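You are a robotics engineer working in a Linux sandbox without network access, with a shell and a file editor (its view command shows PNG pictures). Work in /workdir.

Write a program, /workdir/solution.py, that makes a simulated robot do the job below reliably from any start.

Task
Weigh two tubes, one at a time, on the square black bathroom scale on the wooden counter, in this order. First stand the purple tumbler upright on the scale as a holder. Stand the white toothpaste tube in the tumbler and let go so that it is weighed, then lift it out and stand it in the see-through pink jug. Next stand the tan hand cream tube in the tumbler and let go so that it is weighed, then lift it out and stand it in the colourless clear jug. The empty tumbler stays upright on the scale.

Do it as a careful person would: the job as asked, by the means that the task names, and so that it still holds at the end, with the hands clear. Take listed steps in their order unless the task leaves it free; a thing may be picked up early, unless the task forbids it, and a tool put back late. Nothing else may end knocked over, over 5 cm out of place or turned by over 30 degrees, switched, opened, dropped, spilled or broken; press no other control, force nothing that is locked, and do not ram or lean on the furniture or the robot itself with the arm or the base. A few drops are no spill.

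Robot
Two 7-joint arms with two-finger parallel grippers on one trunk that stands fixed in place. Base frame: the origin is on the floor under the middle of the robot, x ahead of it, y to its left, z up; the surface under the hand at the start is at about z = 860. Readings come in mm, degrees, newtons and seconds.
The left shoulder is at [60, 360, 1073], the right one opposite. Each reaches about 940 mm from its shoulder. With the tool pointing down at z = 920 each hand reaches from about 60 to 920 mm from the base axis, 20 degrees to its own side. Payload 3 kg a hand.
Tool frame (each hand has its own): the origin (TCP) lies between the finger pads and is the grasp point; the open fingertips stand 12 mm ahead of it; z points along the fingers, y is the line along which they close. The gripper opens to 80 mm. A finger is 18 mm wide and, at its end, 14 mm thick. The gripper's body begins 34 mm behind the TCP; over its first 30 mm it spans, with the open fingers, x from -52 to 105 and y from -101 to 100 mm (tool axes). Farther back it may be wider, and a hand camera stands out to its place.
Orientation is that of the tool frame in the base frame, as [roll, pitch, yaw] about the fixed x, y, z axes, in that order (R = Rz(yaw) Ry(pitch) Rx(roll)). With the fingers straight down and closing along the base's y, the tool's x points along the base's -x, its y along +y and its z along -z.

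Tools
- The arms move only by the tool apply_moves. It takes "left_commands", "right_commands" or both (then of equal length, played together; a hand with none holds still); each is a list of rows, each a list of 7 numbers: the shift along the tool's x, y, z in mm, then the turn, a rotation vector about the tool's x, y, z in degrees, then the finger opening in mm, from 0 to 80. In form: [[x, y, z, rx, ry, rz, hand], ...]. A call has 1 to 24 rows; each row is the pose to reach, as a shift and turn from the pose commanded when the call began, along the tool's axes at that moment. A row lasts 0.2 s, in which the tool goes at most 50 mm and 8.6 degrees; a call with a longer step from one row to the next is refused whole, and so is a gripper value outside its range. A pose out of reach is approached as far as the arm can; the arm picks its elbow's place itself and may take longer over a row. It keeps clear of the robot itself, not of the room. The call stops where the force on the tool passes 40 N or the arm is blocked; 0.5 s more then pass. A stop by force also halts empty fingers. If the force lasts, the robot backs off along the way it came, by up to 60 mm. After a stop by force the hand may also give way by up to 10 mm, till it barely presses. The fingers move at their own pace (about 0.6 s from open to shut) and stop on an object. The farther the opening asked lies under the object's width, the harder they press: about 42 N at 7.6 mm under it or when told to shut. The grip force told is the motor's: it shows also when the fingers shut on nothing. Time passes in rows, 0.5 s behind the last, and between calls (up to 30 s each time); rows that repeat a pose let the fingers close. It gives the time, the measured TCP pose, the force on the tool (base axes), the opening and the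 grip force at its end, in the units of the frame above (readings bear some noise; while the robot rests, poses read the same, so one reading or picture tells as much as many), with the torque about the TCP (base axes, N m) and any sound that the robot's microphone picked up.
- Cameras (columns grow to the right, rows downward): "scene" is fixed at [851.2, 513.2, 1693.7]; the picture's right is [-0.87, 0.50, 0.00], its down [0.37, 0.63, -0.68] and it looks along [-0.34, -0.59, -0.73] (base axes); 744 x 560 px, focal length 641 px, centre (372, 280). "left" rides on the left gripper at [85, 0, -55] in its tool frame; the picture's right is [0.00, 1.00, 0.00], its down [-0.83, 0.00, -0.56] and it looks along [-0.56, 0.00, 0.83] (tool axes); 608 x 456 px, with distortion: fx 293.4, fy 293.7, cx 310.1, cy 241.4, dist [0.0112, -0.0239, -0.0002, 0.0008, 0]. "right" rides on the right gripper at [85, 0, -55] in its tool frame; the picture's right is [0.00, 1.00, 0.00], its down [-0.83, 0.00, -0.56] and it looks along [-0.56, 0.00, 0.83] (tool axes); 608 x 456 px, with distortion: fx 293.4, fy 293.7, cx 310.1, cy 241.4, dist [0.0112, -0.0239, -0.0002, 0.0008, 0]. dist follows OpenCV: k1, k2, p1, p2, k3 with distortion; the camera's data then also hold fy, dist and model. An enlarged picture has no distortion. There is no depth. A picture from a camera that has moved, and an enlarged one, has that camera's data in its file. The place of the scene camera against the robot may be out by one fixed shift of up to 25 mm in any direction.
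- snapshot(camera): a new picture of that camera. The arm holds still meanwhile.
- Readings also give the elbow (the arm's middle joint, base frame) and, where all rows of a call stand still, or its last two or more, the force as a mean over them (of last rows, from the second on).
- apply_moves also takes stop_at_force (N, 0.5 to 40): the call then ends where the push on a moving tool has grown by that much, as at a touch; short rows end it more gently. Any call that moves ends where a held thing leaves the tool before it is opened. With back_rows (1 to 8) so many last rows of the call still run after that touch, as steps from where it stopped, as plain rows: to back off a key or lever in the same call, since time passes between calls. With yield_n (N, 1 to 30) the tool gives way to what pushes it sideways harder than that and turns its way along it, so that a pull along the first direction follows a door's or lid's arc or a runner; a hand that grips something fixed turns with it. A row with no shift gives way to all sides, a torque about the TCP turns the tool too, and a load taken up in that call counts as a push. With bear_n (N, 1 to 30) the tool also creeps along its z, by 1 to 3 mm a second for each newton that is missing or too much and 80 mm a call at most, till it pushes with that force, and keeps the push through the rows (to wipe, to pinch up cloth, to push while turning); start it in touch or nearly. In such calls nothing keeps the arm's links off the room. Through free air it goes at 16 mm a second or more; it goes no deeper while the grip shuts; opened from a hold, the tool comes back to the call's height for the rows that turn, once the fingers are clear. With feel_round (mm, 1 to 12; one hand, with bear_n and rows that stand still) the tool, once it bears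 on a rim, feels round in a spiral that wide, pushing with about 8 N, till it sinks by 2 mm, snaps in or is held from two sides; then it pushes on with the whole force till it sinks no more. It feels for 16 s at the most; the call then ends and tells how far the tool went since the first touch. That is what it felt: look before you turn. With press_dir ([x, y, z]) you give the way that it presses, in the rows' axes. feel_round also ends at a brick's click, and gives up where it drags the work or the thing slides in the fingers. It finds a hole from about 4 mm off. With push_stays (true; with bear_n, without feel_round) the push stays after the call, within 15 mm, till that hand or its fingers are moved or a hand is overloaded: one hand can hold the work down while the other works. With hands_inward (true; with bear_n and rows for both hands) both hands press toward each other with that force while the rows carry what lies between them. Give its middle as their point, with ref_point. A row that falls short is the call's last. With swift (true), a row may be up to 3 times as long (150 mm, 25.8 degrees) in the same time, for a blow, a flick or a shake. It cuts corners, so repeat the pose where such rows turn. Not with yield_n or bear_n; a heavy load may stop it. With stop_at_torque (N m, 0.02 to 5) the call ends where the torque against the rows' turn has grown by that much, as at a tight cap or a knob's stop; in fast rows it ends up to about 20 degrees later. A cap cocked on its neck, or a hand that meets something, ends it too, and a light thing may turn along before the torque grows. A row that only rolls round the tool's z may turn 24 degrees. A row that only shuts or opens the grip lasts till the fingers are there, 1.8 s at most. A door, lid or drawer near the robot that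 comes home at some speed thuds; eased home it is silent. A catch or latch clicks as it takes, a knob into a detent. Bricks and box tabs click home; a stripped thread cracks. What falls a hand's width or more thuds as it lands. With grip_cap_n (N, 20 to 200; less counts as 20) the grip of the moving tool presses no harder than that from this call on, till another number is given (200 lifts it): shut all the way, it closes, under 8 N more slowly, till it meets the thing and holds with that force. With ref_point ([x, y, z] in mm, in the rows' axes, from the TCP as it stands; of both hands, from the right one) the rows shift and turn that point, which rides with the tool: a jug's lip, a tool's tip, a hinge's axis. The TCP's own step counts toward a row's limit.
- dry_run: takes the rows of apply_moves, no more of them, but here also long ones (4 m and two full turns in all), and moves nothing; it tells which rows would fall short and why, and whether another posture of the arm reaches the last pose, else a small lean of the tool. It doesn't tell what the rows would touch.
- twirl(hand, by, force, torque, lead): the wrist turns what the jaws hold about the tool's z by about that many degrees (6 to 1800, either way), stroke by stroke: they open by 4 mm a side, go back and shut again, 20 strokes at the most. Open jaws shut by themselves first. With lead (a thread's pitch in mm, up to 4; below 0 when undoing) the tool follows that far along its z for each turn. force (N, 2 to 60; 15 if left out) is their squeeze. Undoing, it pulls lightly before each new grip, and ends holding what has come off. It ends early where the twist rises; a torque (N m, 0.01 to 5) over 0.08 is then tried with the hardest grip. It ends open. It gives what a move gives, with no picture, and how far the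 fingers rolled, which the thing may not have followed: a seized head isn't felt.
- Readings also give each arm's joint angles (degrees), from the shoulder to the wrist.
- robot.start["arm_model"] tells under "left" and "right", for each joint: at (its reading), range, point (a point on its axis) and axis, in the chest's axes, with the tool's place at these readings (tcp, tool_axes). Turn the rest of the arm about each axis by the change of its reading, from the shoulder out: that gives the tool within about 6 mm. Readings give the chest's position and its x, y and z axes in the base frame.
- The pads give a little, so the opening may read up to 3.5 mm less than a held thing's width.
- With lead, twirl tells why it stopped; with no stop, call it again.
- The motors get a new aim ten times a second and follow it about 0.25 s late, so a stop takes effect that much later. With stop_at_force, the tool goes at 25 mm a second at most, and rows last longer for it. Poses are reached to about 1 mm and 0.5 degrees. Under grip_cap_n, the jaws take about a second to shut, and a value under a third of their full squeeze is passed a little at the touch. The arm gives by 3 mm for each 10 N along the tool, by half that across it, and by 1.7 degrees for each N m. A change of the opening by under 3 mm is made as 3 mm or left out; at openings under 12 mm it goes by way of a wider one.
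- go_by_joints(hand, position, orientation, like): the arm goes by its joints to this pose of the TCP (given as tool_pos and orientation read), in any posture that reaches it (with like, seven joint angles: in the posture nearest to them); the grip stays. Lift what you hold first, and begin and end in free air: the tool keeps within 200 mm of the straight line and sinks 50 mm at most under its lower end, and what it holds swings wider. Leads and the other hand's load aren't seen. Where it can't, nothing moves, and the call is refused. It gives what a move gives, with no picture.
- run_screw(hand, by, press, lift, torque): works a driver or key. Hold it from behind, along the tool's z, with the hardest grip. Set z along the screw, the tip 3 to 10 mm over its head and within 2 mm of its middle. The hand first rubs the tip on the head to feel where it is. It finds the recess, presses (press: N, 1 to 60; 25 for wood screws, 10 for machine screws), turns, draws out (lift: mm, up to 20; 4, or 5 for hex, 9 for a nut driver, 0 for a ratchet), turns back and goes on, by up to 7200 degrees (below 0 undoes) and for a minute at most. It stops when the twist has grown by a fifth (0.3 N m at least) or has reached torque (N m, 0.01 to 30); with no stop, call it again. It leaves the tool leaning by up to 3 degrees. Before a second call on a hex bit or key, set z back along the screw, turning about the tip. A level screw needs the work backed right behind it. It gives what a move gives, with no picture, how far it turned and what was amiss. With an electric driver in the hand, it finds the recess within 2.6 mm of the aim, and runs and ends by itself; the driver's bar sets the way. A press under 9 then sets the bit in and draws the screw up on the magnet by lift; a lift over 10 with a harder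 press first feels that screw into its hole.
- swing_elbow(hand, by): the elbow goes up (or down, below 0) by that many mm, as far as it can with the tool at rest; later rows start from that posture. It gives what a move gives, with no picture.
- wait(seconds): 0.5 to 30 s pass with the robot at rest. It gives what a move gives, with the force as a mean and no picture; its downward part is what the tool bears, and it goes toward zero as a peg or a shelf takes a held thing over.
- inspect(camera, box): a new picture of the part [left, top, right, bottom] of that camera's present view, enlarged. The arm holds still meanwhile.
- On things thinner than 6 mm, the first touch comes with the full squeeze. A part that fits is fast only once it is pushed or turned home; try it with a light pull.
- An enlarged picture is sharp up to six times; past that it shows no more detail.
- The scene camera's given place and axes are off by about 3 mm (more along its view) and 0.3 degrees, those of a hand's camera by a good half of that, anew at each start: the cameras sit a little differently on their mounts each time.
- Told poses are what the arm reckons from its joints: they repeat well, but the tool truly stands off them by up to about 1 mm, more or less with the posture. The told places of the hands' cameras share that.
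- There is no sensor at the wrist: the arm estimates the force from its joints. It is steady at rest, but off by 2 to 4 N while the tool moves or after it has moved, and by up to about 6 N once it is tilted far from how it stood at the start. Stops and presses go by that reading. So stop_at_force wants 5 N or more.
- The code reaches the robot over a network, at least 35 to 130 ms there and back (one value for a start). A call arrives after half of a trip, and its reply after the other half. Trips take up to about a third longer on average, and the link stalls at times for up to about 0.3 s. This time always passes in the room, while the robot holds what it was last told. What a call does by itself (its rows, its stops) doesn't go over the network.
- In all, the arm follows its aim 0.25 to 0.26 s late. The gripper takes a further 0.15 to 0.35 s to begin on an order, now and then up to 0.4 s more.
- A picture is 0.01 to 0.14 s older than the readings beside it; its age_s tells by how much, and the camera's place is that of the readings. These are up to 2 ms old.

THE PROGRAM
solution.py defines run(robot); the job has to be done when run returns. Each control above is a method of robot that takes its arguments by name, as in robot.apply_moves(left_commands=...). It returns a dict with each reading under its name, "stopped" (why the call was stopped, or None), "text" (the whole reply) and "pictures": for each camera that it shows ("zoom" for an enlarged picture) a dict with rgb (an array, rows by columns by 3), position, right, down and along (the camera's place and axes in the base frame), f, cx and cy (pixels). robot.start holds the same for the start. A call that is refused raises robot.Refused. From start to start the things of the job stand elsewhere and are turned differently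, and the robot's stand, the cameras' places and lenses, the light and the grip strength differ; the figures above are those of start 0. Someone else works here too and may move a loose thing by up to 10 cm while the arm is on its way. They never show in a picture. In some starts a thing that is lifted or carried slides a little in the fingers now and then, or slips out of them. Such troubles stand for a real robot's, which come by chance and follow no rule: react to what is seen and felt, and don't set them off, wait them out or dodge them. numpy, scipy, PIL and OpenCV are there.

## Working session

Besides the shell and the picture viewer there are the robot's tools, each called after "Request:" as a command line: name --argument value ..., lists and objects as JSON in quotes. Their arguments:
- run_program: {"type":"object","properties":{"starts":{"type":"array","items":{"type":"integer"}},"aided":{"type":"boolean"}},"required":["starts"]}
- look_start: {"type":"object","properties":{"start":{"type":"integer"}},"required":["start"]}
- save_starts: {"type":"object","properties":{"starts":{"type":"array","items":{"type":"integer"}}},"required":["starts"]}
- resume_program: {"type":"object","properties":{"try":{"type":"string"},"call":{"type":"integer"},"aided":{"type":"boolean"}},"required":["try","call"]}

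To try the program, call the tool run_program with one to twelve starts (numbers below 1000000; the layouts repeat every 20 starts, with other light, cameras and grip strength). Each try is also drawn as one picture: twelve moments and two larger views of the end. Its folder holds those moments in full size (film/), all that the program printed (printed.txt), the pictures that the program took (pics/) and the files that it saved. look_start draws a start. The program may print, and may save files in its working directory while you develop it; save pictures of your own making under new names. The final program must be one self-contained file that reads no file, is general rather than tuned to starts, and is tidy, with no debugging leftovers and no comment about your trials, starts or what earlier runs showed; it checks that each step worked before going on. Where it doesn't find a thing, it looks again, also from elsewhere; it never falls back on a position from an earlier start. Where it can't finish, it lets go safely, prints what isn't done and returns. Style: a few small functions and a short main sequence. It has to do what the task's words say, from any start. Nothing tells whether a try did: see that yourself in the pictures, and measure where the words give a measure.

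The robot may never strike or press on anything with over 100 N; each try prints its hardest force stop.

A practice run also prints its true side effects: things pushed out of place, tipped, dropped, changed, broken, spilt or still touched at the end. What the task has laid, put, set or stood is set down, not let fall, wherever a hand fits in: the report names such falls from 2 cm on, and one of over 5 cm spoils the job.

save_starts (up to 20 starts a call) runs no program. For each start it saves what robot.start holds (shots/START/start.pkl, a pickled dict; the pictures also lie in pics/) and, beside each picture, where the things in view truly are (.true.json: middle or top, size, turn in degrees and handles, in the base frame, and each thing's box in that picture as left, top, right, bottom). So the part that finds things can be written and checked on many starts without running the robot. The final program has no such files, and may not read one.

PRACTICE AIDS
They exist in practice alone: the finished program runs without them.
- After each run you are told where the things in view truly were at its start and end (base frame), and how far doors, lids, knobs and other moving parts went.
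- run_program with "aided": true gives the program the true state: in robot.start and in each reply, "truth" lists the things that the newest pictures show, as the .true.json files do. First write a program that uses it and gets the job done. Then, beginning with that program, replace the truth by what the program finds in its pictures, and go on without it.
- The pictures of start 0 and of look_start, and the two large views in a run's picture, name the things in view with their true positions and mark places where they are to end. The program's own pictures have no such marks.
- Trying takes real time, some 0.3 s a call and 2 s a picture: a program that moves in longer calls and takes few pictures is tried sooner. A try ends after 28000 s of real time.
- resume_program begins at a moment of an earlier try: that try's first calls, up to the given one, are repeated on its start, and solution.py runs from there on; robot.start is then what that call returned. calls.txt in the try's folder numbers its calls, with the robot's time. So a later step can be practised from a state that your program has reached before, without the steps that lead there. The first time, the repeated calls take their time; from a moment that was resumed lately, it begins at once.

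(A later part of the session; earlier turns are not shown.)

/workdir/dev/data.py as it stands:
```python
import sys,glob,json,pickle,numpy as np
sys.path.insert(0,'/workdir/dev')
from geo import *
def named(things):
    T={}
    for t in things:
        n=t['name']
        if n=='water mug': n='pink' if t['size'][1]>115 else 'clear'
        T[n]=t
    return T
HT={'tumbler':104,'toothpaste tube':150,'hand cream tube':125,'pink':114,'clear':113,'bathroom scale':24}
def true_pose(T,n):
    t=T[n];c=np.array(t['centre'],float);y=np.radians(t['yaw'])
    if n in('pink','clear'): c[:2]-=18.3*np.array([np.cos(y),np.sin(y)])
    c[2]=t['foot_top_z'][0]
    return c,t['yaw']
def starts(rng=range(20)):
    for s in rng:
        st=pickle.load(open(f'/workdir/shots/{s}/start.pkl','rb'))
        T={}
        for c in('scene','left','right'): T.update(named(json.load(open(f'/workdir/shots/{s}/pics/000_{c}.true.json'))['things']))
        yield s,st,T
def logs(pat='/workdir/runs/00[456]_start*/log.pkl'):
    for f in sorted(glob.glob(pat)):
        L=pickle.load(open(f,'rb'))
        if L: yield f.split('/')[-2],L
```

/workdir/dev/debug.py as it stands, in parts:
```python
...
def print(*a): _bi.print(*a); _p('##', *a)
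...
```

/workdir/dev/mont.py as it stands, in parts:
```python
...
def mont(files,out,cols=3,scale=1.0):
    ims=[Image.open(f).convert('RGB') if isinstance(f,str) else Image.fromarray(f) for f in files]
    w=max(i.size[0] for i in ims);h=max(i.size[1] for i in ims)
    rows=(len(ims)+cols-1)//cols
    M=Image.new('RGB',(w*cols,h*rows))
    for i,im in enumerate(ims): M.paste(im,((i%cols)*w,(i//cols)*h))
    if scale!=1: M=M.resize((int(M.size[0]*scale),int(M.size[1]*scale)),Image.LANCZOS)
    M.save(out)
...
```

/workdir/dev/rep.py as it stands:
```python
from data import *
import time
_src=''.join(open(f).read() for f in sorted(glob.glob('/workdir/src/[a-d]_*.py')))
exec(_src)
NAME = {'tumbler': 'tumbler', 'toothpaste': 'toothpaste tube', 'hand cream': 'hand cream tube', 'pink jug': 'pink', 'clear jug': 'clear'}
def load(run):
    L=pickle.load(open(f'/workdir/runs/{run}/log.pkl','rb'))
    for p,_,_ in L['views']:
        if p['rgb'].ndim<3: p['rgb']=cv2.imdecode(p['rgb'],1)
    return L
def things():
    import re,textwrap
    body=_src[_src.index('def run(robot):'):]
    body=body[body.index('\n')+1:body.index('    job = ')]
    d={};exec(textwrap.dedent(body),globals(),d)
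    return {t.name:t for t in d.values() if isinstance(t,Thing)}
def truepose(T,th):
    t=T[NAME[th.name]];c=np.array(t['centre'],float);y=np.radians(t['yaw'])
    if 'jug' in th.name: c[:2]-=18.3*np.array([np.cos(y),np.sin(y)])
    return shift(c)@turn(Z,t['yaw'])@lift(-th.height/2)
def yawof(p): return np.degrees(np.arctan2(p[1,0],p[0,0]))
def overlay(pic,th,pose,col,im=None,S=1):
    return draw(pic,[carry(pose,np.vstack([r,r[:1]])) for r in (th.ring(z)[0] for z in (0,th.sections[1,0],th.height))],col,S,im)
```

Request:
run_program --starts '[210,211,212,213,214,215,216,217]' --aided true

```text
start 210: the program ran to its end; ended at 870 s after 272 calls; force stops 0; side effects: none; picture: runs/017_start210/film.png
truly, at the start (base frame, mm): tumbler middle [581.0, -92.0, 912.0], turned -128.0 degrees; bathroom scale pan top [622.0, -300.0, 884.0], turned 90.0 degrees; toothpaste tube middle [597.0, 17.0, 935.0], turned -11.0 degrees; water mug middle [750.0, -22.0, 917.0], turned 90.0 degrees; hand cream tube middle [545.0, 204.0, 922.0], turned 119.0 degrees; water mug middle [696.0, 262.0, 917.0], turned -12.0 degrees; bathroom scale middle [640.0, -300.0, 872.0], turned 90.0 degrees; dehumidifier switch middle [942.0, -265.0, 1128.0], turned to -0.0 degrees (shut 0.0, open 24.0); polishing pad middle [845.0, -250.0, 875.0]; open beeswax tin middle [830.0, -380.0, 871.0], turned -90.0 degrees
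truly, at the end (base frame, mm): tumbler middle [583.0, -232.0, 936.0], turned -120.0 degrees; bathroom scale pan top [622.0, -300.0, 884.0], turned 90.0 degrees; toothpaste tube middle [811.0, -114.0, 873.0], turned 79.0 degrees; water mug middle [753.0, -13.0, 917.0], turned 90.0 degrees; hand cream tube middle [545.0, 204.0, 922.0], turned 119.0 degrees; water mug middle [696.0, 262.0, 917.0], turned -12.0 degrees; label printer switch middle [649.0, 485.0, 903.0], turned to 0.0 degrees (shut 0.0, open 24.0); label printer print button middle [650.0, 438.0, 901.0], slid to -0.0 (shut 0.0, open 2.0); label printer middle [690.0, 460.0, 880.0], turned -90.0 degrees; label printer tape lid middle [726.0, 460.0, 905.0], turned to -0.0 degrees (shut 0.0, open 100.0)
truly, parts that move: dehumidifier switch turns from 0 (shut) to 24 (open) degrees: -0 at the start, -0 to -0 on the way, -0 at the end; label printer switch turns from 0 (shut) to 24 (open) degrees: 0 at the start, 0 to 0 on the way, 0 at the end; label printer print button slides from 0 (shut) to 2 (open) mm: -0 at the start, -0 to -0 on the way, -0 at the end; label printer tape lid turns from 0 (shut) to 100 (open) degrees: -0 at the start, -0 to -0 on the way, -0 at the end; carbon monoxide alarm test button slides from 0 (shut) to 2 (open) mm: -0 at the start, -0 to -0 on the way, -0 at the end; shoe dryer timer turns from 0 (shut) to 180 (open) degrees: 0 at the start, 0 to 0 on the way, 0 at the end; labels drawer slides from 0 (shut) to 465 (open) mm: 0 at the start, 0 to 0 on the way, 0 at the end
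Looking again: the tumbler slipped from the fingers.
Looking again: the toothpaste slipped from the fingers.
Looking again: there is no way to grip the toothpaste.
Looking again: there is no way to grip the toothpaste.
Looking again: there is no way to grip the toothpaste.
Looking again: there is no way to grip the toothpaste.
Looking again: there is no way to grip the toothpaste.
Looking again: there is no way to grip the toothpaste.
Looking again: there is no way to grip the toothpaste.
Looking again: there is no way to grip the toothpaste.
Looking again: there is no way to grip the toothpaste.
Looking again: there is no way to grip the toothpaste.
Looking again: there is no way to grip the toothpaste.
Looking again: there is no way to grip the toothpaste.
Looking again: there is no way to grip the toothpaste.
Looking again: there is no way to grip the toothpaste.
Not done: the toothpaste does not stand in or on the pink jug.

start 211: the program ran to its end; ended at 2083 s after 455 calls; force stops 0; side effects: lilac tumbler tipped; picture: runs/017_start211/film.png
truly, at the start (base frame, mm): tumbler middle [501.0, 64.0, 912.0], turned -149.0 degrees; bathroom scale pan top [572.0, -250.0, 884.0], turned 90.0 degrees; toothpaste tube middle [498.0, 153.0, 935.0], turned -17.0 degrees; water mug middle [663.0, 22.0, 917.0], turned -86.0 degrees; hand cream tube middle [488.0, 298.0, 922.0], turned 178.0 degrees; water mug middle [615.0, 267.0, 917.0], turned 105.0 degrees; label printer print button middle [600.0, 488.0, 901.0], slid to -0.0 (shut 0.0, open 2.0); label printer switch middle [600.0, 535.0, 903.0], turned to 0.0 degrees (shut 0.0, open 24.0); label printer tape lid middle [676.0, 510.0, 905.0], turned to -0.0 degrees (shut 0.0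, open 100.0); label printer middle [640.0, 510.0, 880.0], turned -90.0 degrees; bathroom scale middle [590.0, -250.0, 872.0], turned 90.0 degrees
truly, at the end (base frame, mm): tumbler middle [284.0, -97.0, 29.0], turned 105.0 degrees; bathroom scale pan top [572.0, -250.0, 884.0], turned 90.0 degrees; toothpaste tube middle [548.0, -192.0, 897.0], turned 48.0 degrees; water mug middle [663.0, 22.0, 917.0], turned -86.0 degrees; hand cream tube middle [488.0, 298.0, 922.0], turned 178.0 degrees; water mug middle [615.0, 267.0, 917.0], turned 105.0 degrees; label printer switch middle [600.0, 535.0, 903.0], turned to 0.0 degrees (shut 0.0, open 24.0); label printer print button middle [600.0, 488.0, 901.0], slid to -0.0 (shut 0.0, open 2.0); label printer middle [640.0, 510.0, 880.0], turned -90.0 degrees; label printer tape lid middle [676.0, 510.0, 905.0], turned to -0.0 degrees (shut 0.0, open 100.0); face cloth middle [611.0, -682.0, 863.0], its own corners [[503.0, -545.0, 863.0], [474.0, -781.0, 863.0], [713.0, -814.0, 863.0], [742.0, -576.0, 863.0]], 100% lying open
truly, parts that move: label printer print button slides from 0 (shut) to 2 (open) mm: -0 at the start, -0 to -0 on the way, -0 at the end; label printer switch turns from 0 (shut) to 24 (open) degrees: 0 at the start, 0 to 0 on the way, 0 at the end; label printer tape lid turns from 0 (shut) to 100 (open) degrees: -0 at the start, -0 to -0 on the way, -0 at the end; carbon monoxide alarm test button slides from 0 (shut) to 2 (open) mm: -0 at the start, -0 to -0 on the way, -0 at the end; shoe dryer timer turns from 0 (shut) to 180 (open) degrees: 0 at the start, 0 to 0 on the way, 0 at the end; labels drawer slides from 0 (shut) to 465 (open) mm: 0 at the start, 0 to 0 on the way, 0 at the end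; dehumidifier switch turns from 0 (shut) to 24 (open) degrees: -0 at the start, -0 to -0 on the way, -0 at the end; kettle lid turns from 0 (shut) to 82 (open) degrees: -0 at the start, -0 to -0 on the way, -0 at the end
Looking again: the toothpaste did not stay where it was put.
Looking again: I cannot see the tumbler.
Looking again: I cannot see the tumbler.
Looking again: I cannot see the tumbler.
Looking again: I cannot see the tumbler.
Looking again: I cannot see the tumbler.
Looking again: I cannot see the tumbler.
Looking again: I cannot see the tumbler.
Looking again: I cannot see the tumbler.
Looking again: I cannot see the tumbler.
Looking again: I cannot see the tumbler.
Looking again: I cannot see the tumbler.
Looking again: I cannot see the tumbler.
Looking again: I cannot see the tumbler.
Looking again: I cannot see the tumbler.
Not done: the toothpaste does not stand in or on the tumbler.

start 212: the program ran to its end; ended at 731 s after 372 calls; force stops 0; side effects: none; picture: runs/017_start212/film.png
truly, at the start (base frame, mm): tumbler middle [489.0, 27.0, 912.0], turned 155.0 degrees; bathroom scale pan top [572.0, -300.0, 884.0], turned 90.0 degrees; toothpaste tube middle [520.0, 154.0, 935.0], turned -95.0 degrees; water mug middle [661.0, -3.0, 917.0], turned -77.0 degrees; hand cream tube middle [495.0, 277.0, 922.0], turned 100.0 degrees; water mug middle [673.0, 219.0, 917.0], turned -87.0 degrees; label printer print button middle [600.0, 438.0, 901.0], slid to -0.0 (shut 0.0, open 2.0); bathroom scale middle [590.0, -300.0, 872.0], turned 90.0 degrees; label printer switch middle [600.0, 485.0, 903.0], turned to 0.0 degrees (shut 0.0, open 24.0); shoe dryer timer middle [850.0, 10.0, 958.0], turned to 0.0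 degrees (shut 0.0, open 180.0); label printer tape lid middle [676.0, 460.0, 905.0], turned to -0.0 degrees (shut 0.0, open 100.0)
truly, at the end (base frame, mm): tumbler middle [555.0, -264.0, 936.0], turned -163.0 degrees; bathroom scale pan top [572.0, -300.0, 884.0], turned 90.0 degrees; toothpaste tube middle [703.0, 2.0, 939.0], turned -131.0 degrees; water mug middle [706.0, -11.0, 917.0], turned -84.0 degrees; hand cream tube middle [674.0, 237.0, 926.0], turned 105.0 degrees; water mug middle [673.0, 219.0, 917.0], turned -87.0 degrees; label printer switch middle [600.0, 485.0, 903.0], turned to 0.0 degrees (shut 0.0, open 24.0); label printer print button middle [600.0, 438.0, 901.0], slid to -0.0 (shut 0.0, open 2.0); label printer middle [640.0, 460.0, 880.0], turned -90.0 degrees; label printer tape lid middle [676.0, 460.0, 905.0], turned to -0.0 degrees (shut 0.0, open 100.0); carbon monoxide alarm test button middle [610.0, 672.0, 891.0], slid to -0.0 (shut 0.0, open 2.0); bathroom scale middle [590.0, -300.0, 872.0], turned 90.0 degrees; carbon monoxide alarm middle [639.0, 680.0, 875.0], turned -90.0 degrees
truly, parts that move: label printer print button slides from 0 (shut) to 2 (open) mm: -0 at the start, -0 to -0 on the way, -0 at the end; label printer switch turns from 0 (shut) to 24 (open) degrees: 0 at the start, 0 to 0 on the way, 0 at the end; shoe dryer timer turns from 0 (shut) to 180 (open) degrees: 0 at the start, 0 to 0 on the way, 0 at the end; label printer tape lid turns from 0 (shut) to 100 (open) degrees: -0 at the start, -0 to -0 on the way, -0 at the end; carbon monoxide alarm test button slides from 0 (shut) to 2 (open) mm: -0 at the start, -0 to -0 on the way, -0 at the end; dehumidifier switch turns from 0 (shut) to 24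 (open) degrees: -0 at the start, -0 to -0 on the way, -0 at the end; labels drawer slides from 0 (shut) to 465 (open) mm: 0 at the start, 0 to 0 on the way, 0 at the end; carbon monoxide alarm battery lid turns from 0 (shut) to 120 (open) degrees: -0 at the start, -0 to -0 on the way, -0 at the end
Looking again: the tumbler slipped from the fingers.
Looking again: the toothpaste slipped from the fingers.
Looking again: the hand cream slipped from the fingers.
Looking again: the hand cream is not where it was.
Done.

start 213: the program ran to its end; ended at 2105 s after 570 calls; force stops 0; side effects: none; picture: runs/017_start213/film.png
truly, at the start (base frame, mm): tumbler middle [604.0, -19.0, 912.0], turned -83.0 degrees; bathroom scale pan top [672.0, -250.0, 884.0], turned 90.0 degrees; toothpaste tube middle [571.0, 123.0, 935.0], turned 5.0 degrees; water mug middle [800.0, 28.0, 917.0], turned 90.0 degrees; hand cream tube middle [655.0, 286.0, 922.0], turned 135.0 degrees; water mug middle [778.0, 255.0, 917.0], turned 70.0 degrees; bathroom scale middle [690.0, -250.0, 872.0], turned 90.0 degrees; dehumidifier switch middle [992.0, -215.0, 1128.0], turned to -0.0 degrees (shut 0.0, open 24.0); label printer print button middle [700.0, 488.0, 901.0], slid to -0.0 (shut 0.0, open 2.0); label printer switch middle [700.0, 535.0, 903.0], turned to 0.0 degrees (shut 0.0, open 24.0); polishing pad middle [895.0, -200.0, 875.0]; label printer middle [740.0, 510.0, 880.0], turned -90.0 degrees; label printer tape lid middle [776.0, 510.0, 905.0], turned to -0.0 degrees (shut 0.0, open 100.0); open beeswax tin middle [880.0, -330.0, 871.0], turned -90.0 degrees
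truly, at the end (base frame, mm): tumbler middle [629.0, -188.0, 936.0], turned -50.0 degrees; bathroom scale pan top [672.0, -250.0, 884.0], turned 90.0 degrees; toothpaste tube middle [798.0, 15.0, 939.0], turned -30.0 degrees; water mug middle [801.0, 28.0, 917.0], turned 90.0 degrees; hand cream tube middle [730.0, 51.0, 873.0], turned -12.0 degrees; water mug middle [778.0, 255.0, 917.0], turned 70.0 degrees; label printer switch middle [700.0, 535.0, 903.0], turned to 0.0 degrees (shut 0.0, open 24.0); label printer print button middle [700.0, 488.0, 901.0], slid to -0.0 (shut 0.0, open 2.0)
truly, parts that move: dehumidifier switch turns from 0 (shut) to 24 (open) degrees: -0 at the start, -0 to -0 on the way, -0 at the end; label printer print button slides from 0 (shut) to 2 (open) mm: -0 at the start, -0 to -0 on the way, -0 at the end; label printer switch turns from 0 (shut) to 24 (open) degrees: 0 at the start, 0 to 0 on the way, 0 at the end; label printer tape lid turns from 0 (shut) to 100 (open) degrees: -0 at the start, -0 to -0 on the way, -0 at the end; shoe dryer timer turns from 0 (shut) to 180 (open) degrees: 0 at the start, 0 to 0 on the way, 0 at the end; labels drawer slides from 0 (shut) to 465 (open) mm: 0 at the start, 0 to 0 on the way, 0 at the end; carbon monoxide alarm test button slides from 0 (shut) to 2 (open) mm: -0 at the start, -0 to -0 on the way, -0 at the end
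Looking again: the tumbler is not where it was.
Looking again: the tumbler slipped from the fingers.
Looking again: the toothpaste slipped from the fingers.
Looking again: the hand cream slipped from the fingers.
Looking again: there is no way to grip the hand cream.
Looking again: there is no way to grip the hand cream.
Looking again: there is no way to grip the hand cream.
Looking again: there is no way to grip the hand cream.
Looking again: there is no way to grip the hand cream.
Looking again: there is no way to grip the hand cream.
Looking again: there is no way to grip the hand cream.
Looking again: there is no way to grip the hand cream.
Looking again: there is no way to grip the hand cream.
Looking again: there is no way to grip the hand cream.
Looking again: there is no way to grip the hand cream.
Looking again: there is no way to grip the hand cream.
Looking again: there is no way to grip the hand cream.
Looking again: there is no way to grip the hand cream.
Not done: the hand cream does not stand in or on the clear jug.

start 214: the program ran to its end; ended at 1517 s after 602 calls; force stops 0; side effects: lilac tumbler tipped; picture: runs/017_start214/film.png
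truly, at the start (base frame, mm): tumbler middle [539.0, -6.0, 912.0], turned 107.0 degrees; bathroom scale pan top [622.0, -250.0, 884.0], turned 90.0 degrees; toothpaste tube middle [534.0, 78.0, 935.0], turned -46.0 degrees; water mug middle [716.0, 50.0, 917.0], turned -80.0 degrees; hand cream tube middle [559.0, 173.0, 922.0], turned -128.0 degrees; water mug middle [695.0, 223.0, 917.0], turned -170.0 degrees; bathroom scale middle [640.0, -250.0, 872.0], turned 90.0 degrees; dehumidifier switch middle [942.0, -215.0, 1128.0], turned to -0.0 degrees (shut 0.0, open 24.0); polishing pad middle [845.0, -200.0, 875.0]; shoe dryer timer middle [900.0, 60.0, 958.0], turned to 0.0 degrees (shut 0.0, open 180.0)
truly, at the end (base frame, mm): tumbler middle [617.0, -175.0, 912.0], turned -158.0 degrees; bathroom scale pan top [622.0, -250.0, 884.0], turned 90.0 degrees; toothpaste tube middle [731.0, 77.0, 939.0], turned 19.0 degrees; water mug middle [732.0, 55.0, 917.0], turned -83.0 degrees; hand cream tube middle [608.0, -159.0, 904.0], turned 23.0 degrees; water mug middle [695.0, 223.0, 917.0], turned -170.0 degrees; label printer print button middle [650.0, 488.0, 901.0], slid to -0.0 (shut 0.0, open 2.0); label printer middle [690.0, 510.0, 880.0], turned -90.0 degrees; label printer tape lid middle [726.0, 510.0, 905.0], turned to -0.0 degrees (shut 0.0, open 100.0)
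truly, parts that move: dehumidifier switch turns from 0 (shut) to 24 (open) degrees: -0 at the start, -0 to -0 on the way, -0 at the end; shoe dryer timer turns from 0 (shut) to 180 (open) degrees: 0 at the start, 0 to 0 on the way, 0 at the end; label printer switch turns from 0 (shut) to 24 (open) degrees: 0 at the start, 0 to 0 on the way, 0 at the end; label printer print button slides from 0 (shut) to 2 (open) mm: -0 at the start, -0 to -0 on the way, -0 at the end; label printer tape lid turns from 0 (shut) to 100 (open) degrees: -0 at the start, -0 to -0 on the way, -0 at the end; labels drawer slides from 0 (shut) to 465 (open) mm: 0 at the start, 0 to 0 on the way, 0 at the end
Looking again: the tumbler is not where it was.
Looking again: the toothpaste slipped from the fingers.
Looking again: the right arm cannot reach that far.
Looking again: the right arm cannot reach that far.
Looking again: the hand cream slipped from the fingers.
Looking again: the fingers missed the hand cream.
Looking again: the fingers missed the hand cream.
Looking again: the fingers missed the hand cream.
Looking again: the fingers missed the hand cream.
Looking again: the hand cream is not where it was.
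Looking again: the hand cream is not where it was.
Looking again: the fingers missed the hand cream.
Looking again: the hand cream is not where it was.
Looking again: the fingers missed the hand cream.
Looking again: the fingers missed the hand cream.
Looking again: the fingers missed the hand cream.
Looking again: the hand cream is not where it was.
Looking again: the fingers missed the hand cream.
Looking again: the hand cream is not where it was.
Not done: the hand cream does not stand in or on the clear jug.

start 215: the program ran to its end; ended at 543 s after 295 calls; force stops 0; side effects: none; picture: runs/017_start215/film.png
truly, at the start (base frame, mm): tumbler middle [479.0, -86.0, 912.0], turned -147.0 degrees; bathroom scale pan top [572.0, -300.0, 884.0], turned 90.0 degrees; toothpaste tube middle [509.0, 6.0, 935.0], turned -145.0 degrees; water mug middle [644.0, -39.0, 917.0], turned -180.0 degrees; hand cream tube middle [527.0, 142.0, 922.0], turned -37.0 degrees; water mug middle [667.0, 229.0, 917.0], turned 96.0 degrees; bathroom scale middle [590.0, -300.0, 872.0], turned 90.0 degrees; dehumidifier switch middle [892.0, -265.0, 1128.0], turned to -0.0 degrees (shut 0.0, open 24.0); label printer print button middle [600.0, 438.0, 901.0], slid to -0.0 (shut 0.0, open 2.0); label printer tape lid middle [676.0, 460.0, 905.0], turned to -0.0 degrees (shut 0.0, open 100.0); polishing pad middle [795.0, -250.0, 875.0]; label printer switch middle [599.0, 485.0, 903.0], turned to 0.0 degrees (shut 0.0, open 24.0); label printer middle [640.0, 460.0, 880.0], turned -90.0 degrees; open beeswax tin middle [780.0, -380.0, 871.0], turned -90.0 degrees; shoe dryer timer middle [850.0, 10.0, 958.0], turned to 0.0 degrees (shut 0.0, open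 180.0)
truly, at the end (base frame, mm): tumbler middle [555.0, -256.0, 936.0], turned -158.0 degrees; bathroom scale pan top [572.0, -300.0, 884.0], turned 90.0 degrees; toothpaste tube middle [657.0, -36.0, 939.0], turned 136.0 degrees; water mug middle [644.0, -39.0, 917.0], turned -180.0 degrees; hand cream tube middle [666.0, 214.0, 926.0], turned -71.0 degrees; water mug middle [667.0, 229.0, 917.0], turned 96.0 degrees; label printer switch middle [599.0, 485.0, 903.0], turned to 0.0 degrees (shut 0.0, open 24.0); label printer print button middle [600.0, 438.0, 901.0], slid to -0.0 (shut 0.0, open 2.0); label printer middle [640.0, 460.0, 880.0], turned -90.0 degrees; label printer tape lid middle [676.0, 460.0, 905.0], turned to -0.0 degrees (shut 0.0, open 100.0); carbon monoxide alarm test button middle [610.0, 672.0, 891.0], slid to -0.0 (shut 0.0, open 2.0); bathroom scale middle [590.0, -300.0, 872.0], turned 90.0 degrees; carbon monoxide alarm middle [639.0, 680.0, 875.0], turned -90.0 degrees
truly, parts that move: dehumidifier switch turns from 0 (shut) to 24 (open) degrees: -0 at the start, -0 to -0 on the way, -0 at the end; label printer print button slides from 0 (shut) to 2 (open) mm: -0 at the start, -0 to -0 on the way, -0 at the end; label printer tape lid turns from 0 (shut) to 100 (open) degrees: -0 at the start, -0 to -0 on the way, -0 at the end; label printer switch turns from 0 (shut) to 24 (open) degrees: 0 at the start, 0 to 0 on the way, 0 at the end; shoe dryer timer turns from 0 (shut) to 180 (open) degrees: 0 at the start, 0 to 0 on the way, 0 at the end; carbon monoxide alarm test button slides from 0 (shut) to 2 (open) mm: -0 at the start, -0 to -0 on the way, -0 at the end; labels drawer slides from 0 (shut) to 465 (open) mm: 0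 at the start, 0 to 0 on the way, 0 at the end
Looking again: the tumbler slipped from the fingers.
Looking again: the hand cream slipped from the fingers.
Looking again: the hand cream slipped from the fingers.
Done.

start 216: the program ran to its end; ended at 2681 s after 731 calls; force stops 0; side effects: toothpaste tube on the floor; toothpaste tube was dropped, not set down; picture: runs/017_start216/film.png
truly, at the start (base frame, mm): tumbler middle [591.0, 24.0, 912.0], turned 176.0 degrees; bathroom scale pan top [672.0, -300.0, 884.0], turned 90.0 degrees; toothpaste tube middle [570.0, 102.0, 935.0], turned -142.0 degrees; water mug middle [756.0, -27.0, 917.0], turned -81.0 degrees; hand cream tube middle [619.0, 220.0, 922.0], turned 179.0 degrees; water mug middle [776.0, 180.0, 917.0], turned 79.0 degrees; bathroom scale middle [690.0, -300.0, 872.0], turned 90.0 degrees; label printer print button middle [700.0, 438.0, 901.0], slid to -0.0 (shut 0.0, open 2.0)
truly, at the end (base frame, mm): tumbler middle [603.0, -211.0, 936.0], turned -178.0 degrees; bathroom scale pan top [672.0, -300.0, 884.0], turned 90.0 degrees; toothpaste tube middle [310.0, -11.0, 12.0], turned 154.0 degrees; water mug middle [756.0, -27.0, 917.0], turned -81.0 degrees; hand cream tube middle [619.0, 220.0, 922.0], turned 179.0 degrees; water mug middle [776.0, 180.0, 917.0], turned 79.0 degrees; label printer switch middle [699.0, 485.0, 903.0], turned to 0.0 degrees (shut 0.0, open 24.0)
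truly, parts that move: label printer print button slides from 0 (shut) to 2 (open) mm: -0 at the start, -0 to -0 on the way, -0 at the end; label printer switch turns from 0 (shut) to 24 (open) degrees: 0 at the start, 0 to 0 on the way, 0 at the end; shoe dryer timer turns from 0 (shut) to 180 (open) degrees: 0 at the start, 0 to 0 on the way, 0 at the end; labels drawer slides from 0 (shut) to 465 (open) mm: 0 at the start, 0 to 0 on the way, 0 at the end; label printer tape lid turns from 0 (shut) to 100 (open) degrees: -0 at the start, -0 to -0 on the way, -0 at the end; dehumidifier switch turns from 0 (shut) to 24 (open) degrees: -0 at the start, -0 to -0 on the way, -0 at the end
Looking again: the tumbler is not where it was.
Looking again: the tumbler slipped from the fingers.
Looking again: the toothpaste slipped from the fingers.
Looking again: the toothpaste slipped from the fingers.
Looking again: the fingers missed the toothpaste.
Looking again: there is no room to set the toothpaste down.
Looking again: the toothpaste slipped from the fingers.
Looking again: I cannot see the toothpaste.
Looking again: the toothpaste is not where it was.
Looking again: the toothpaste is not where it was.
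Looking again: the toothpaste is not where it was.
Looking again: the toothpaste is not where it was.
Looking again: there is no way to grip the toothpaste.
Looking again: the toothpaste is not where it was.
Looking again: the toothpaste is not where it was.
Looking again: the toothpaste is not where it was.
Looking again: the toothpaste is not where it was.
Looking again: the toothpaste is not where it was.
Looking again: the toothpaste is not where it was.
Looking again: there is no way to grip the toothpaste.
Looking again: the toothpaste is not where it was.
Not done: the toothpaste does not stand in or on the pink jug.

start 217: the program ran to its end; ended at 640 s after 331 calls; force stops 0; side effects: none; picture: runs/017_start217/film.png
truly, at the start (base frame, mm): tumbler middle [533.0, -78.0, 912.0], turned -106.0 degrees; bathroom scale pan top [622.0, -300.0, 884.0], turned 90.0 degrees; toothpaste tube middle [556.0, 7.0, 935.0], turned -123.0 degrees; water mug middle [718.0, -25.0, 917.0], turned -78.0 degrees; hand cream tube middle [567.0, 229.0, 922.0], turned 172.0 degrees; water mug middle [689.0, 214.0, 917.0], turned -175.0 degrees; dehumidifier switch middle [942.0, -265.0, 1128.0], turned to -0.0 degrees (shut 0.0, open 24.0); bathroom scale middle [640.0, -300.0, 872.0], turned 90.0 degrees; label printer print button middle [650.0, 438.0, 901.0], slid to -0.0 (shut 0.0, open 2.0); polishing pad middle [845.0, -250.0, 875.0]
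truly, at the end (base frame, mm): tumbler middle [586.0, -229.0, 936.0], turned -105.0 degrees; bathroom scale pan top [622.0, -300.0, 884.0], turned 90.0 degrees; toothpaste tube middle [745.0, -10.0, 939.0], turned 2.0 degrees; water mug middle [748.0, -24.0, 917.0], turned -82.0 degrees; hand cream tube middle [708.0, 217.0, 926.0], turned 154.0 degrees; water mug middle [689.0, 214.0, 917.0], turned -175.0 degrees; label printer switch middle [649.0, 485.0, 903.0], turned to 0.0 degrees (shut 0.0, open 24.0); label printer print button middle [650.0, 438.0, 901.0], slid to -0.0 (shut 0.0, open 2.0); label printer middle [690.0, 460.0, 880.0], turned -90.0 degrees; label printer tape lid middle [726.0, 460.0, 905.0], turned to -0.0 degrees (shut 0.0, open 100.0); carbon monoxide alarm test button middle [660.0, 672.0, 891.0], slid to -0.0 (shut 0.0, open 2.0)
truly, parts that move: dehumidifier switch turns from 0 (shut) to 24 (open) degrees: -0 at the start, -0 to -0 on the way, -0 at the end; label printer print button slides from 0 (shut) to 2 (open) mm: -0 at the start, -0 to -0 on the way, -0 at the end; label printer switch turns from 0 (shut) to 24 (open) degrees: 0 at the start, 0 to 0 on the way, 0 at the end; label printer tape lid turns from 0 (shut) to 100 (open) degrees: -0 at the start, -0 to -0 on the way, -0 at the end; carbon monoxide alarm test button slides from 0 (shut) to 2 (open) mm: -0 at the start, -0 to -0 on the way, -0 at the end; shoe dryer timer turns from 0 (shut) to 180 (open) degrees: 0 at the start, 0 to 0 on the way, 0 at the end; labels drawer slides from 0 (shut) to 465 (open) mm: 0 at the start, 0 to 0 on the way, 0 at the end
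Looking again: the toothpaste slipped from the fingers.
Looking again: the hand cream slipped from the fingers.
Done.
```

```bash
cd /workdir/runs; f(){ cut -c1-175 017_start$1/out.txt | sed 's/stopped in row//; s/the force on the tool changed by as mu[a-z]*/force/; s/array//g'; }; echo 211; f 211 | sed -n 8,32p; echo 212; f 212 | grep -v "see .* n[0-9]\{4,6\} v[0-9]*+[48]" | sed -n 4,75p
```

```text
211
  58.3    see tumbler n81 v8+2  q0.61 err -2.8 -2.7 0.0 tilt 0.0/0 true [501  64 912] 0s
  63.1 picked tumbler gap 61.2 err -2.7 -2.2 -0.6 tilt 0.2/0 true [501  64 912]
  63.1 aim tumbler -> scale [ 574. -240.  977.] [ 45. -24.   0.] gap 61.2
  67.7    see tumbler n1 v10+2 free q0.61 err -3.3 -3.8 -1.0 tilt 0.2/0 true [ 575 -238  962] 0s
  67.7 aim tumbler -> scale [ 575. -239.  977.] [ 45. -24.   0.] gap 61.2
  73.7    stop  14 (right hand): force [574.2, -238.3, 976.2]
  73.7 lower True -1.0 gap 61.2 [884.0, 988.0]
  76.7    see tumbler n81 v12+2  q0.58 err -3.4 -2.9 0.0 tilt 0.0/0 true [ 577 -236  936] 0s
  76.7 plan toothpaste -> tumbler ('right', ([498., 152., 996.]), ([163.,   8.,   0.]))
  88.0    see toothpaste n486 v14+2  q0.34 err -1.1 -0.4 0.0 yaw -9 tilt 0.0/0 true [498 153 935] 2s
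  90.1    see toothpaste n486 v16+2  q0.30 err 0.1 -3.2 0.0 yaw -13 tilt 0.0/0 true [498 153 935] 1s
  95.1 picked toothpaste gap 8.7 err 0.7 0.9 0.0 yaw 1 tilt 0.2/1 true [497 149 935]
  95.1 aim toothpaste -> tumbler [ 574. -239. 1024.] [130.   8.   0.] gap 8.7
 102.4    see toothpaste n1 v18+2 free q0.15 err 12.2 -17.9 16.6 yaw -3 tilt 10.6/17 true [ 560 -217 1070] 2s
 102.4    see tumbler n1369 v18+2  q0.41 err -0.7 -0.7 0.0 tilt 0.0/0 true [ 577 -236  936] 2s
 102.4 aim toothpaste -> tumbler [ 576. -237. 1024.] [129.   8.   0.] gap 2.9
 113.4 lower True -10.0 gap 2.1 [877.0, 1023.0]
 116.7    see tumbler n81 v20+2  q-0.26 err 263.4 -21.3 897.0 tilt 0.0/99 true [ 330 -213   39] 2s
 116.7 ## Looking again: the toothpaste did not stay where it was put.
 140.6    see tumbler n6496 v22+4  q-0.16 err 352.7 130.3 883.0 tilt 0.0/88 true [284 -97  29] 4s
 140.6    see tumbler n155904 v22+4 free q-0.08 err 384.6 131.6 850.9 tilt 85.9/88 true [284 -97  29] 52s
 140.6    see pink jug n6496 v22+4  q0.41 err -0.6 -1.0 0.0 tilt 0.0/0 true [661  40 917] 5s
 140.6    see clear jug n6496 v22+4  q0.41 err 0.5 -1.2 -0.5 tilt 0.0/0 true [619 249 917] 6s
 140.6    see toothpaste n36888 v22+4  q0.07 err -44.3 40.9 62.0 yaw 31 tilt 0.0/96 true [ 548 -192  897] 20s
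 140.6    see toothpaste n36 v22+4 fix q0.43 err 28.3 -44.7 66.0 yaw 27 tilt 0.0/96 true [ 548 -192  897] 0s
212
  62.3 picked tumbler gap 61.1 err -0.1 -0.9 -0.1 tilt 0.3/0 true [488  28 912]
  62.3 aim tumbler -> scale [ 551. -259.  977.] [45. -0.  0.] gap 61.1
  62.3 DROP 9 13
  69.8 ## Looking again: the tumbler slipped from the fingers.
  93.4 plan tumbler -> scale ('left', ([447., -51., 894.]), ([-84., -22.,  -0.]))
 129.1    see tumbler n81 v14+2  q0.54 err -0.6 -2.4 4.6 tilt 88.1/88 true [446 -39 888] 1s
 130.8    see tumbler n81 v16+2  q0.48 err -1.3 1.2 4.6 tilt 88.1/88 true [446 -39 888] 0s
 136.1 picked tumbler gap 56.6 err 0.3 0.8 5.0 tilt 88.2/88 true [444 -39 888]
 136.1 aim tumbler -> scale [ 549. -259.  926.] [-175.   66.    0.] gap 56.6
 145.0    see tumbler n1 v18+2 free q0.58 err 0.1 0.6 1.6 tilt 0.5/1 true [ 555 -258  958] 1s
 145.0 aim tumbler -> scale [ 545. -261.  926.] [-175.   67.   -0.] gap 56.6
 150.5    stop  12 (left hand): force [545.5, -260.9, 927.3]
 150.5 lower True 1.5 gap 56.6 [884.0, 989.0]
 154.0    see tumbler n81 v20+2  q0.47 err -0.3 0.4 0.0 tilt 0.0/0 true [ 552 -261  936] 0s
 164.0 plan toothpaste -> tumbler ('right', ([521., 152., 996.]), ([88., -8.,  0.]))
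 171.6    see toothpaste n486 v22+2  q0.45 err -1.6 2.2 0.0 yaw -2 tilt 0.0/0 true [520 154 935] 1s
 173.4    see toothpaste n486 v24+2  q0.45 err -1.7 2.4 0.0 yaw -4 tilt 0.0/0 true [520 154 935] 1s
 178.4 picked toothpaste gap 8.6 err 0.1 2.2 -0.7 yaw -1 tilt 0.2/0 true [518 154 935]
 178.4 aim toothpaste -> tumbler [ 552. -261. 1024.] [122.  -8.   0.] gap 8.6
 185.8    see toothpaste n1 v26+2 free q1.10 err -4.5 5.4 -0.4 yaw 1 tilt 2.7/0 true [ 554 -263 1087] 1s
 185.8    see tumbler n1369 v26+2  q0.49 err -0.2 0.0 0.0 tilt 0.0/0 true [ 552 -261  936] 1s
 185.8 aim toothpaste -> tumbler [ 557. -266. 1023.] [121. -11.   1.] gap 8.6
 195.3    stop  11 (right hand): force [557.0, -266.2, 1023.6]
 195.3 lower True 0.5 gap 8.6 [887.0, 1040.0]
 198.3    see tumbler n81 v28+2  q0.48 err -0.9 -0.1 0.0 tilt 0.0/0 true [ 555 -264  936] 1s
 198.3    see toothpaste n1 v28+2 fix q0.72 err -2.2 3.0 0.0 yaw 1 tilt 0.0/0 true [ 554 -264  963] 0s
 202.4 plan toothpaste -> pink jug ('right', ([ 552., -261., 1024.]), ([-57., -16.,   0.]))
 212.1    see tumbler n81 v30+2  q0.51 err -1.6 2.6 0.0 tilt 0.0/0 true [ 555 -264  936] 1s
 212.1    see toothpaste n1 v30+2 fix q0.82 err -2.2 3.0 0.0 yaw 1 tilt 0.0/0 true [ 554 -264  963] 0s
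 214.0    see tumbler n81 v32+2  q0.52 err -1.6 2.2 0.0 tilt 0.0/0 true [ 555 -264  936] 1s
 214.0    see toothpaste n1 v32+2 fix q1.13 err -2.2 3.0 0.0 yaw 1 tilt 0.0/0 true [ 554 -264  963] 0s
 218.9 picked toothpaste gap 8.6 err -1.8 2.6 -0.3 yaw 1 tilt 0.2/0 true [ 554 -264  963]
 218.9 aim toothpaste -> pink jug [ 661.   17. 1000.] [ -7. -16.   0.] gap 8.6
 218.9 DROP 11 15
 226.8 ## Looking again: the toothpaste slipped from the fingers.
 250.6    see toothpaste n36 v34+4 fix q-0.38 err -26.5 -254.1 90.0 yaw -9 tilt 0.0/96 true [580  -8 873] 0s
 250.6 plan toothpaste -> upright on the counter None
 250.6 plan toothpaste -> flat on the counter ('right', ([586., -60., 883.]), ([ 68., -22.,   0.]))
 286.0    see toothpaste n81 v38+2  q0.57 err -0.9 1.6 1.7 yaw -0 tilt 96.2/96 true [580  -8 873] 2s
 287.9    see toothpaste n81 v40+2  q0.48 err -0.9 0.8 1.7 yaw -0 tilt 96.2/96 true [580  -8 873] 2s
 294.1 picked toothpaste gap 31.0 err -3.2 -7.3 2.7 yaw -0 tilt 95.9/95 true [610  -3 873]
 294.1 aim toothpaste -> flat on the counter [473.  85. 880.] [ 37. -22.   1.] gap 31.0
 299.4    see toothpaste n1 v42+2 free q0.43 err -4.7 0.1 0.7 yaw -2 tilt 96.0/95 true [523 124 895] 1s
 299.4 aim toothpaste -> flat on the counter [471.  80. 883.] [ 38. -22.   0.] gap 30.7
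 301.0    see toothpaste n1 v44+2 free q0.45 err -3.8 -0.2 0.4 yaw -2 tilt 96.6/95 true [521 117 897] 2s
 301.0 aim toothpaste -> flat on the counter [470.  81. 885.] [ 37. -22.   1.] gap 30.7
 307.0    stop  13 (right hand): force [470.8, 80.5, 883.6]
 307.0 lower True -1.4 gap 30.7 [842.0, 905.0]
 310.1    see toothpaste n81 v46+2  q0.37 err -1.1 1.0 2.3 yaw 2 tilt 96.6/96 true [524 114 873] 2s
 317.2 plan toothpaste -> upright on the counter ('left', ([496.,  93., 881.]), ([-125.,  -33.,    0.]))
 322.4    see toothpaste n81 v48+2  q0.54 err 1.9 3.9 2.3 yaw 2 tilt 96.6/96 true [524 114 873] 2s
 324.3    see toothpaste n81 v50+2  q0.39 err 3.8 5.5 2.3 yaw 2 tilt 96.6/96 true [524 114 873] 2s
 330.1 picked toothpaste gap 36.8 err 0.9 7.1 2.0 yaw 11 tilt 96.1/95 true [521 118 874]
 330.1    dry left hand would fall short: row 2, 3 (row 2: joint 1 at its end (1 is at the shoulder); short by 66.0 mm and 29.0 degrees; another posture of the arm 
 330.1 aim toothpaste -> upright on the counter [514. -81. 900.] [-200.   64.    0.] gap 36.8
 339.1    see toothpaste n1 v52+2 free q0.55 err -3.7 5.4 5.2 yaw -39 tilt 7.1/3 true [519 -84 954] 1s
 339.1 aim toothpaste -> upright on the counter [511. -84. 901.] [-199.   56.    1.] gap 33.6
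 340.8    see toothpaste n1 v54+2 free q0.52 err -1.3 8.6 -0.1 yaw -49 tilt 0.5/6 true [519 -87 955] 1s
 340.8 aim toothpaste -> upright on the counter [510. -86. 907.] [-199.   57.    1.] gap 33.6
 346.2    stop  11 (left hand): force [509.3, -86.4, 907.8]
 346.2 lower True 1.2 gap 33.6 [859.0, 1014.0]
 350.5    see toothpaste n486 v56+2  q0.39 err -0.9 2.7 0.0 yaw 0 tilt 0.0/0 true [513 -85 935] 1s
 350.5    dry left hand would fall short: row 2, 3 (row 2: joint 1 at its end (1 is at the shoulder); short by 2.0 mm and 10.0 degrees; another posture of the arm r
 362.6    by joints left [12.5, -34.8, -31.3, 124.9, 0.8, 84.0, -84.4]
 362.6 plan toothpaste -> pink jug ('right', ([512., -82., 996.]), ([ 89., -24.,   0.]))
 370.1    see toothpaste n486 v58+2  q0.48 err -2.4 4.7 0.0 yaw -3 tilt 0.0/0 true [513 -85 935] 1s
 371.8    see toothpaste n486 v60+2  q0.49 err -2.5 4.6 0.0 yaw -4 tilt 0.0/0 true [513 -85 935] 1s
 376.5 picked toothpaste gap 8.6 err -0.7 2.7 -0.3 yaw -4 tilt 0.3/0 true [511 -84 935]
 376.5 aim toothpaste -> pink jug [ 663.   18. 1000.] [ 85. -24.   0.] gap 8.6
 380.8    see toothpaste n1 v62+2 free q0.46 err -0.9 2.4 4.5 yaw -3 tilt 0.2/0 true [ 663   14 1075] 0s
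 380.8    see pink jug n1369 v62+2  q0.44 err -2.7 -1.6 0.0 tilt 0.0/0 true [704   7 917] 0s
 380.8 aim toothpaste -> pink jug [702.   6. 994.] [ 45. -24.  -0.] gap 8.6
```

View /workdir/runs/017_start212/film.png

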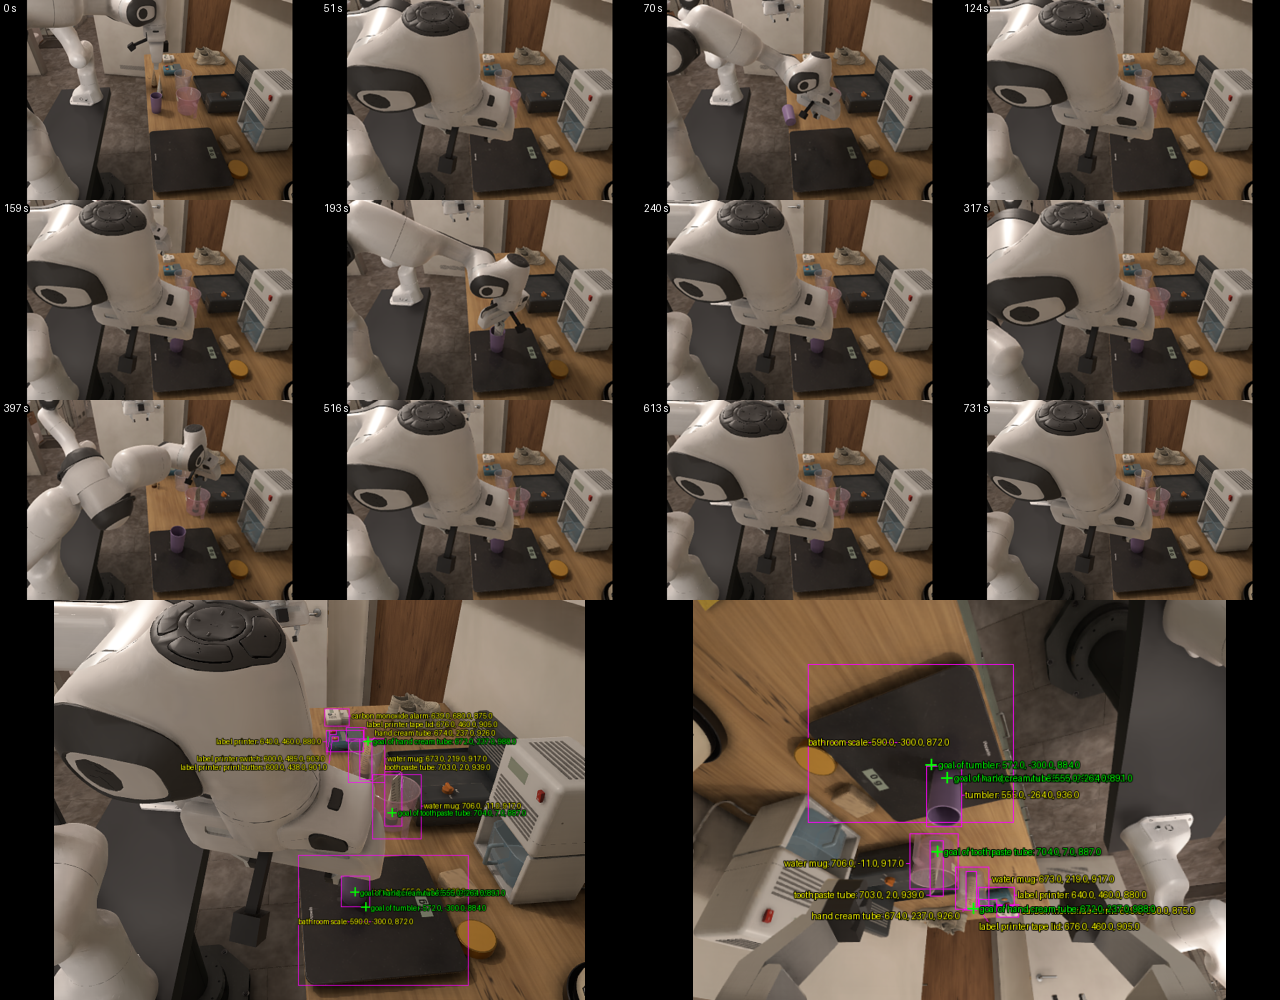

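```bash
cd /workdir/dev && python - <<'E'
from rep import *
L=load('017_start211')
for i,e in enumerate(L['events'][:16]): print(i,e['kind'],e['name'],e['views'][0],end=' | ')
ims=[L['views'][i][0]['rgb'] for i in (18,19)]
mont(ims,'../view/a.png',2,1.2)
E
sed -n 38,56p ../runs/017_start211/calls.txt | tr '\n' ';'; cd ../runs; echo; grep -h "picked\|aim\|lower" 01[067]_*/out.txt | awk '/picked/{g=$0; sub(/.*gap /,"",g); g0=g+0; n=$3} /aim|lower/{g=$0; sub(/.*gap /,"",g); g=g+0; if (g0<12 && g0-g>0.7 && g!=last) {printf "%s %.1f>%.1f; ", n,g0,g; last=g}}'
```

```text
0 find tumbler 2 | 1 find pink jug 2 | 2 find clear jug 2 | 3 find toothpaste 2 | 4 find hand cream 2 | 5 track tumbler 6 | 6 track tumbler 8 | 7 track tumbler 10 | 8 track tumbler 12 | 9 track toothpaste 14 | 10 track toothpaste 16 | 11 track toothpaste 18 | 12 track tumbler 18 | 13 track toothpaste 20 | 14 track tumbler 20 | 15 find tumbler 22 | 38 88.0 s apply_moves;39 88.1 s inspect;40 88.3 s snapshot;41 90.1 s apply_moves;42 90.2 s inspect;43 90.3 s snapshot;44 93.1 s apply_moves;45 95.1 s apply_moves;46 95.3 s dry_run;47 98.9 s apply_moves;48 102.4 s apply_moves;49 102.5 s inspect;50 102.6 s snapshot;51 103.6 s dry_run;52 104.4 s apply_moves;53 109.4 s apply_moves;54 113.4 s apply_moves;55 114.9 s apply_moves;56 116.7 s apply_moves;
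toothpaste 7.4>6.7; hand 7.7>5.8; hand 7.8>5.5; toothpaste 8.4>6.2; toothpaste 8.3>4.3; toothpaste 8.8>7.4; hand 8.5>6.1; toothpaste 8.9>6.6; toothpaste 8.2>2.1; hand 7.8>7.0; toothpaste 8.8>7.7; toothpaste 8.7>2.9; toothpaste 8.7>2.1; toothpaste 8.1>7.0; 
```

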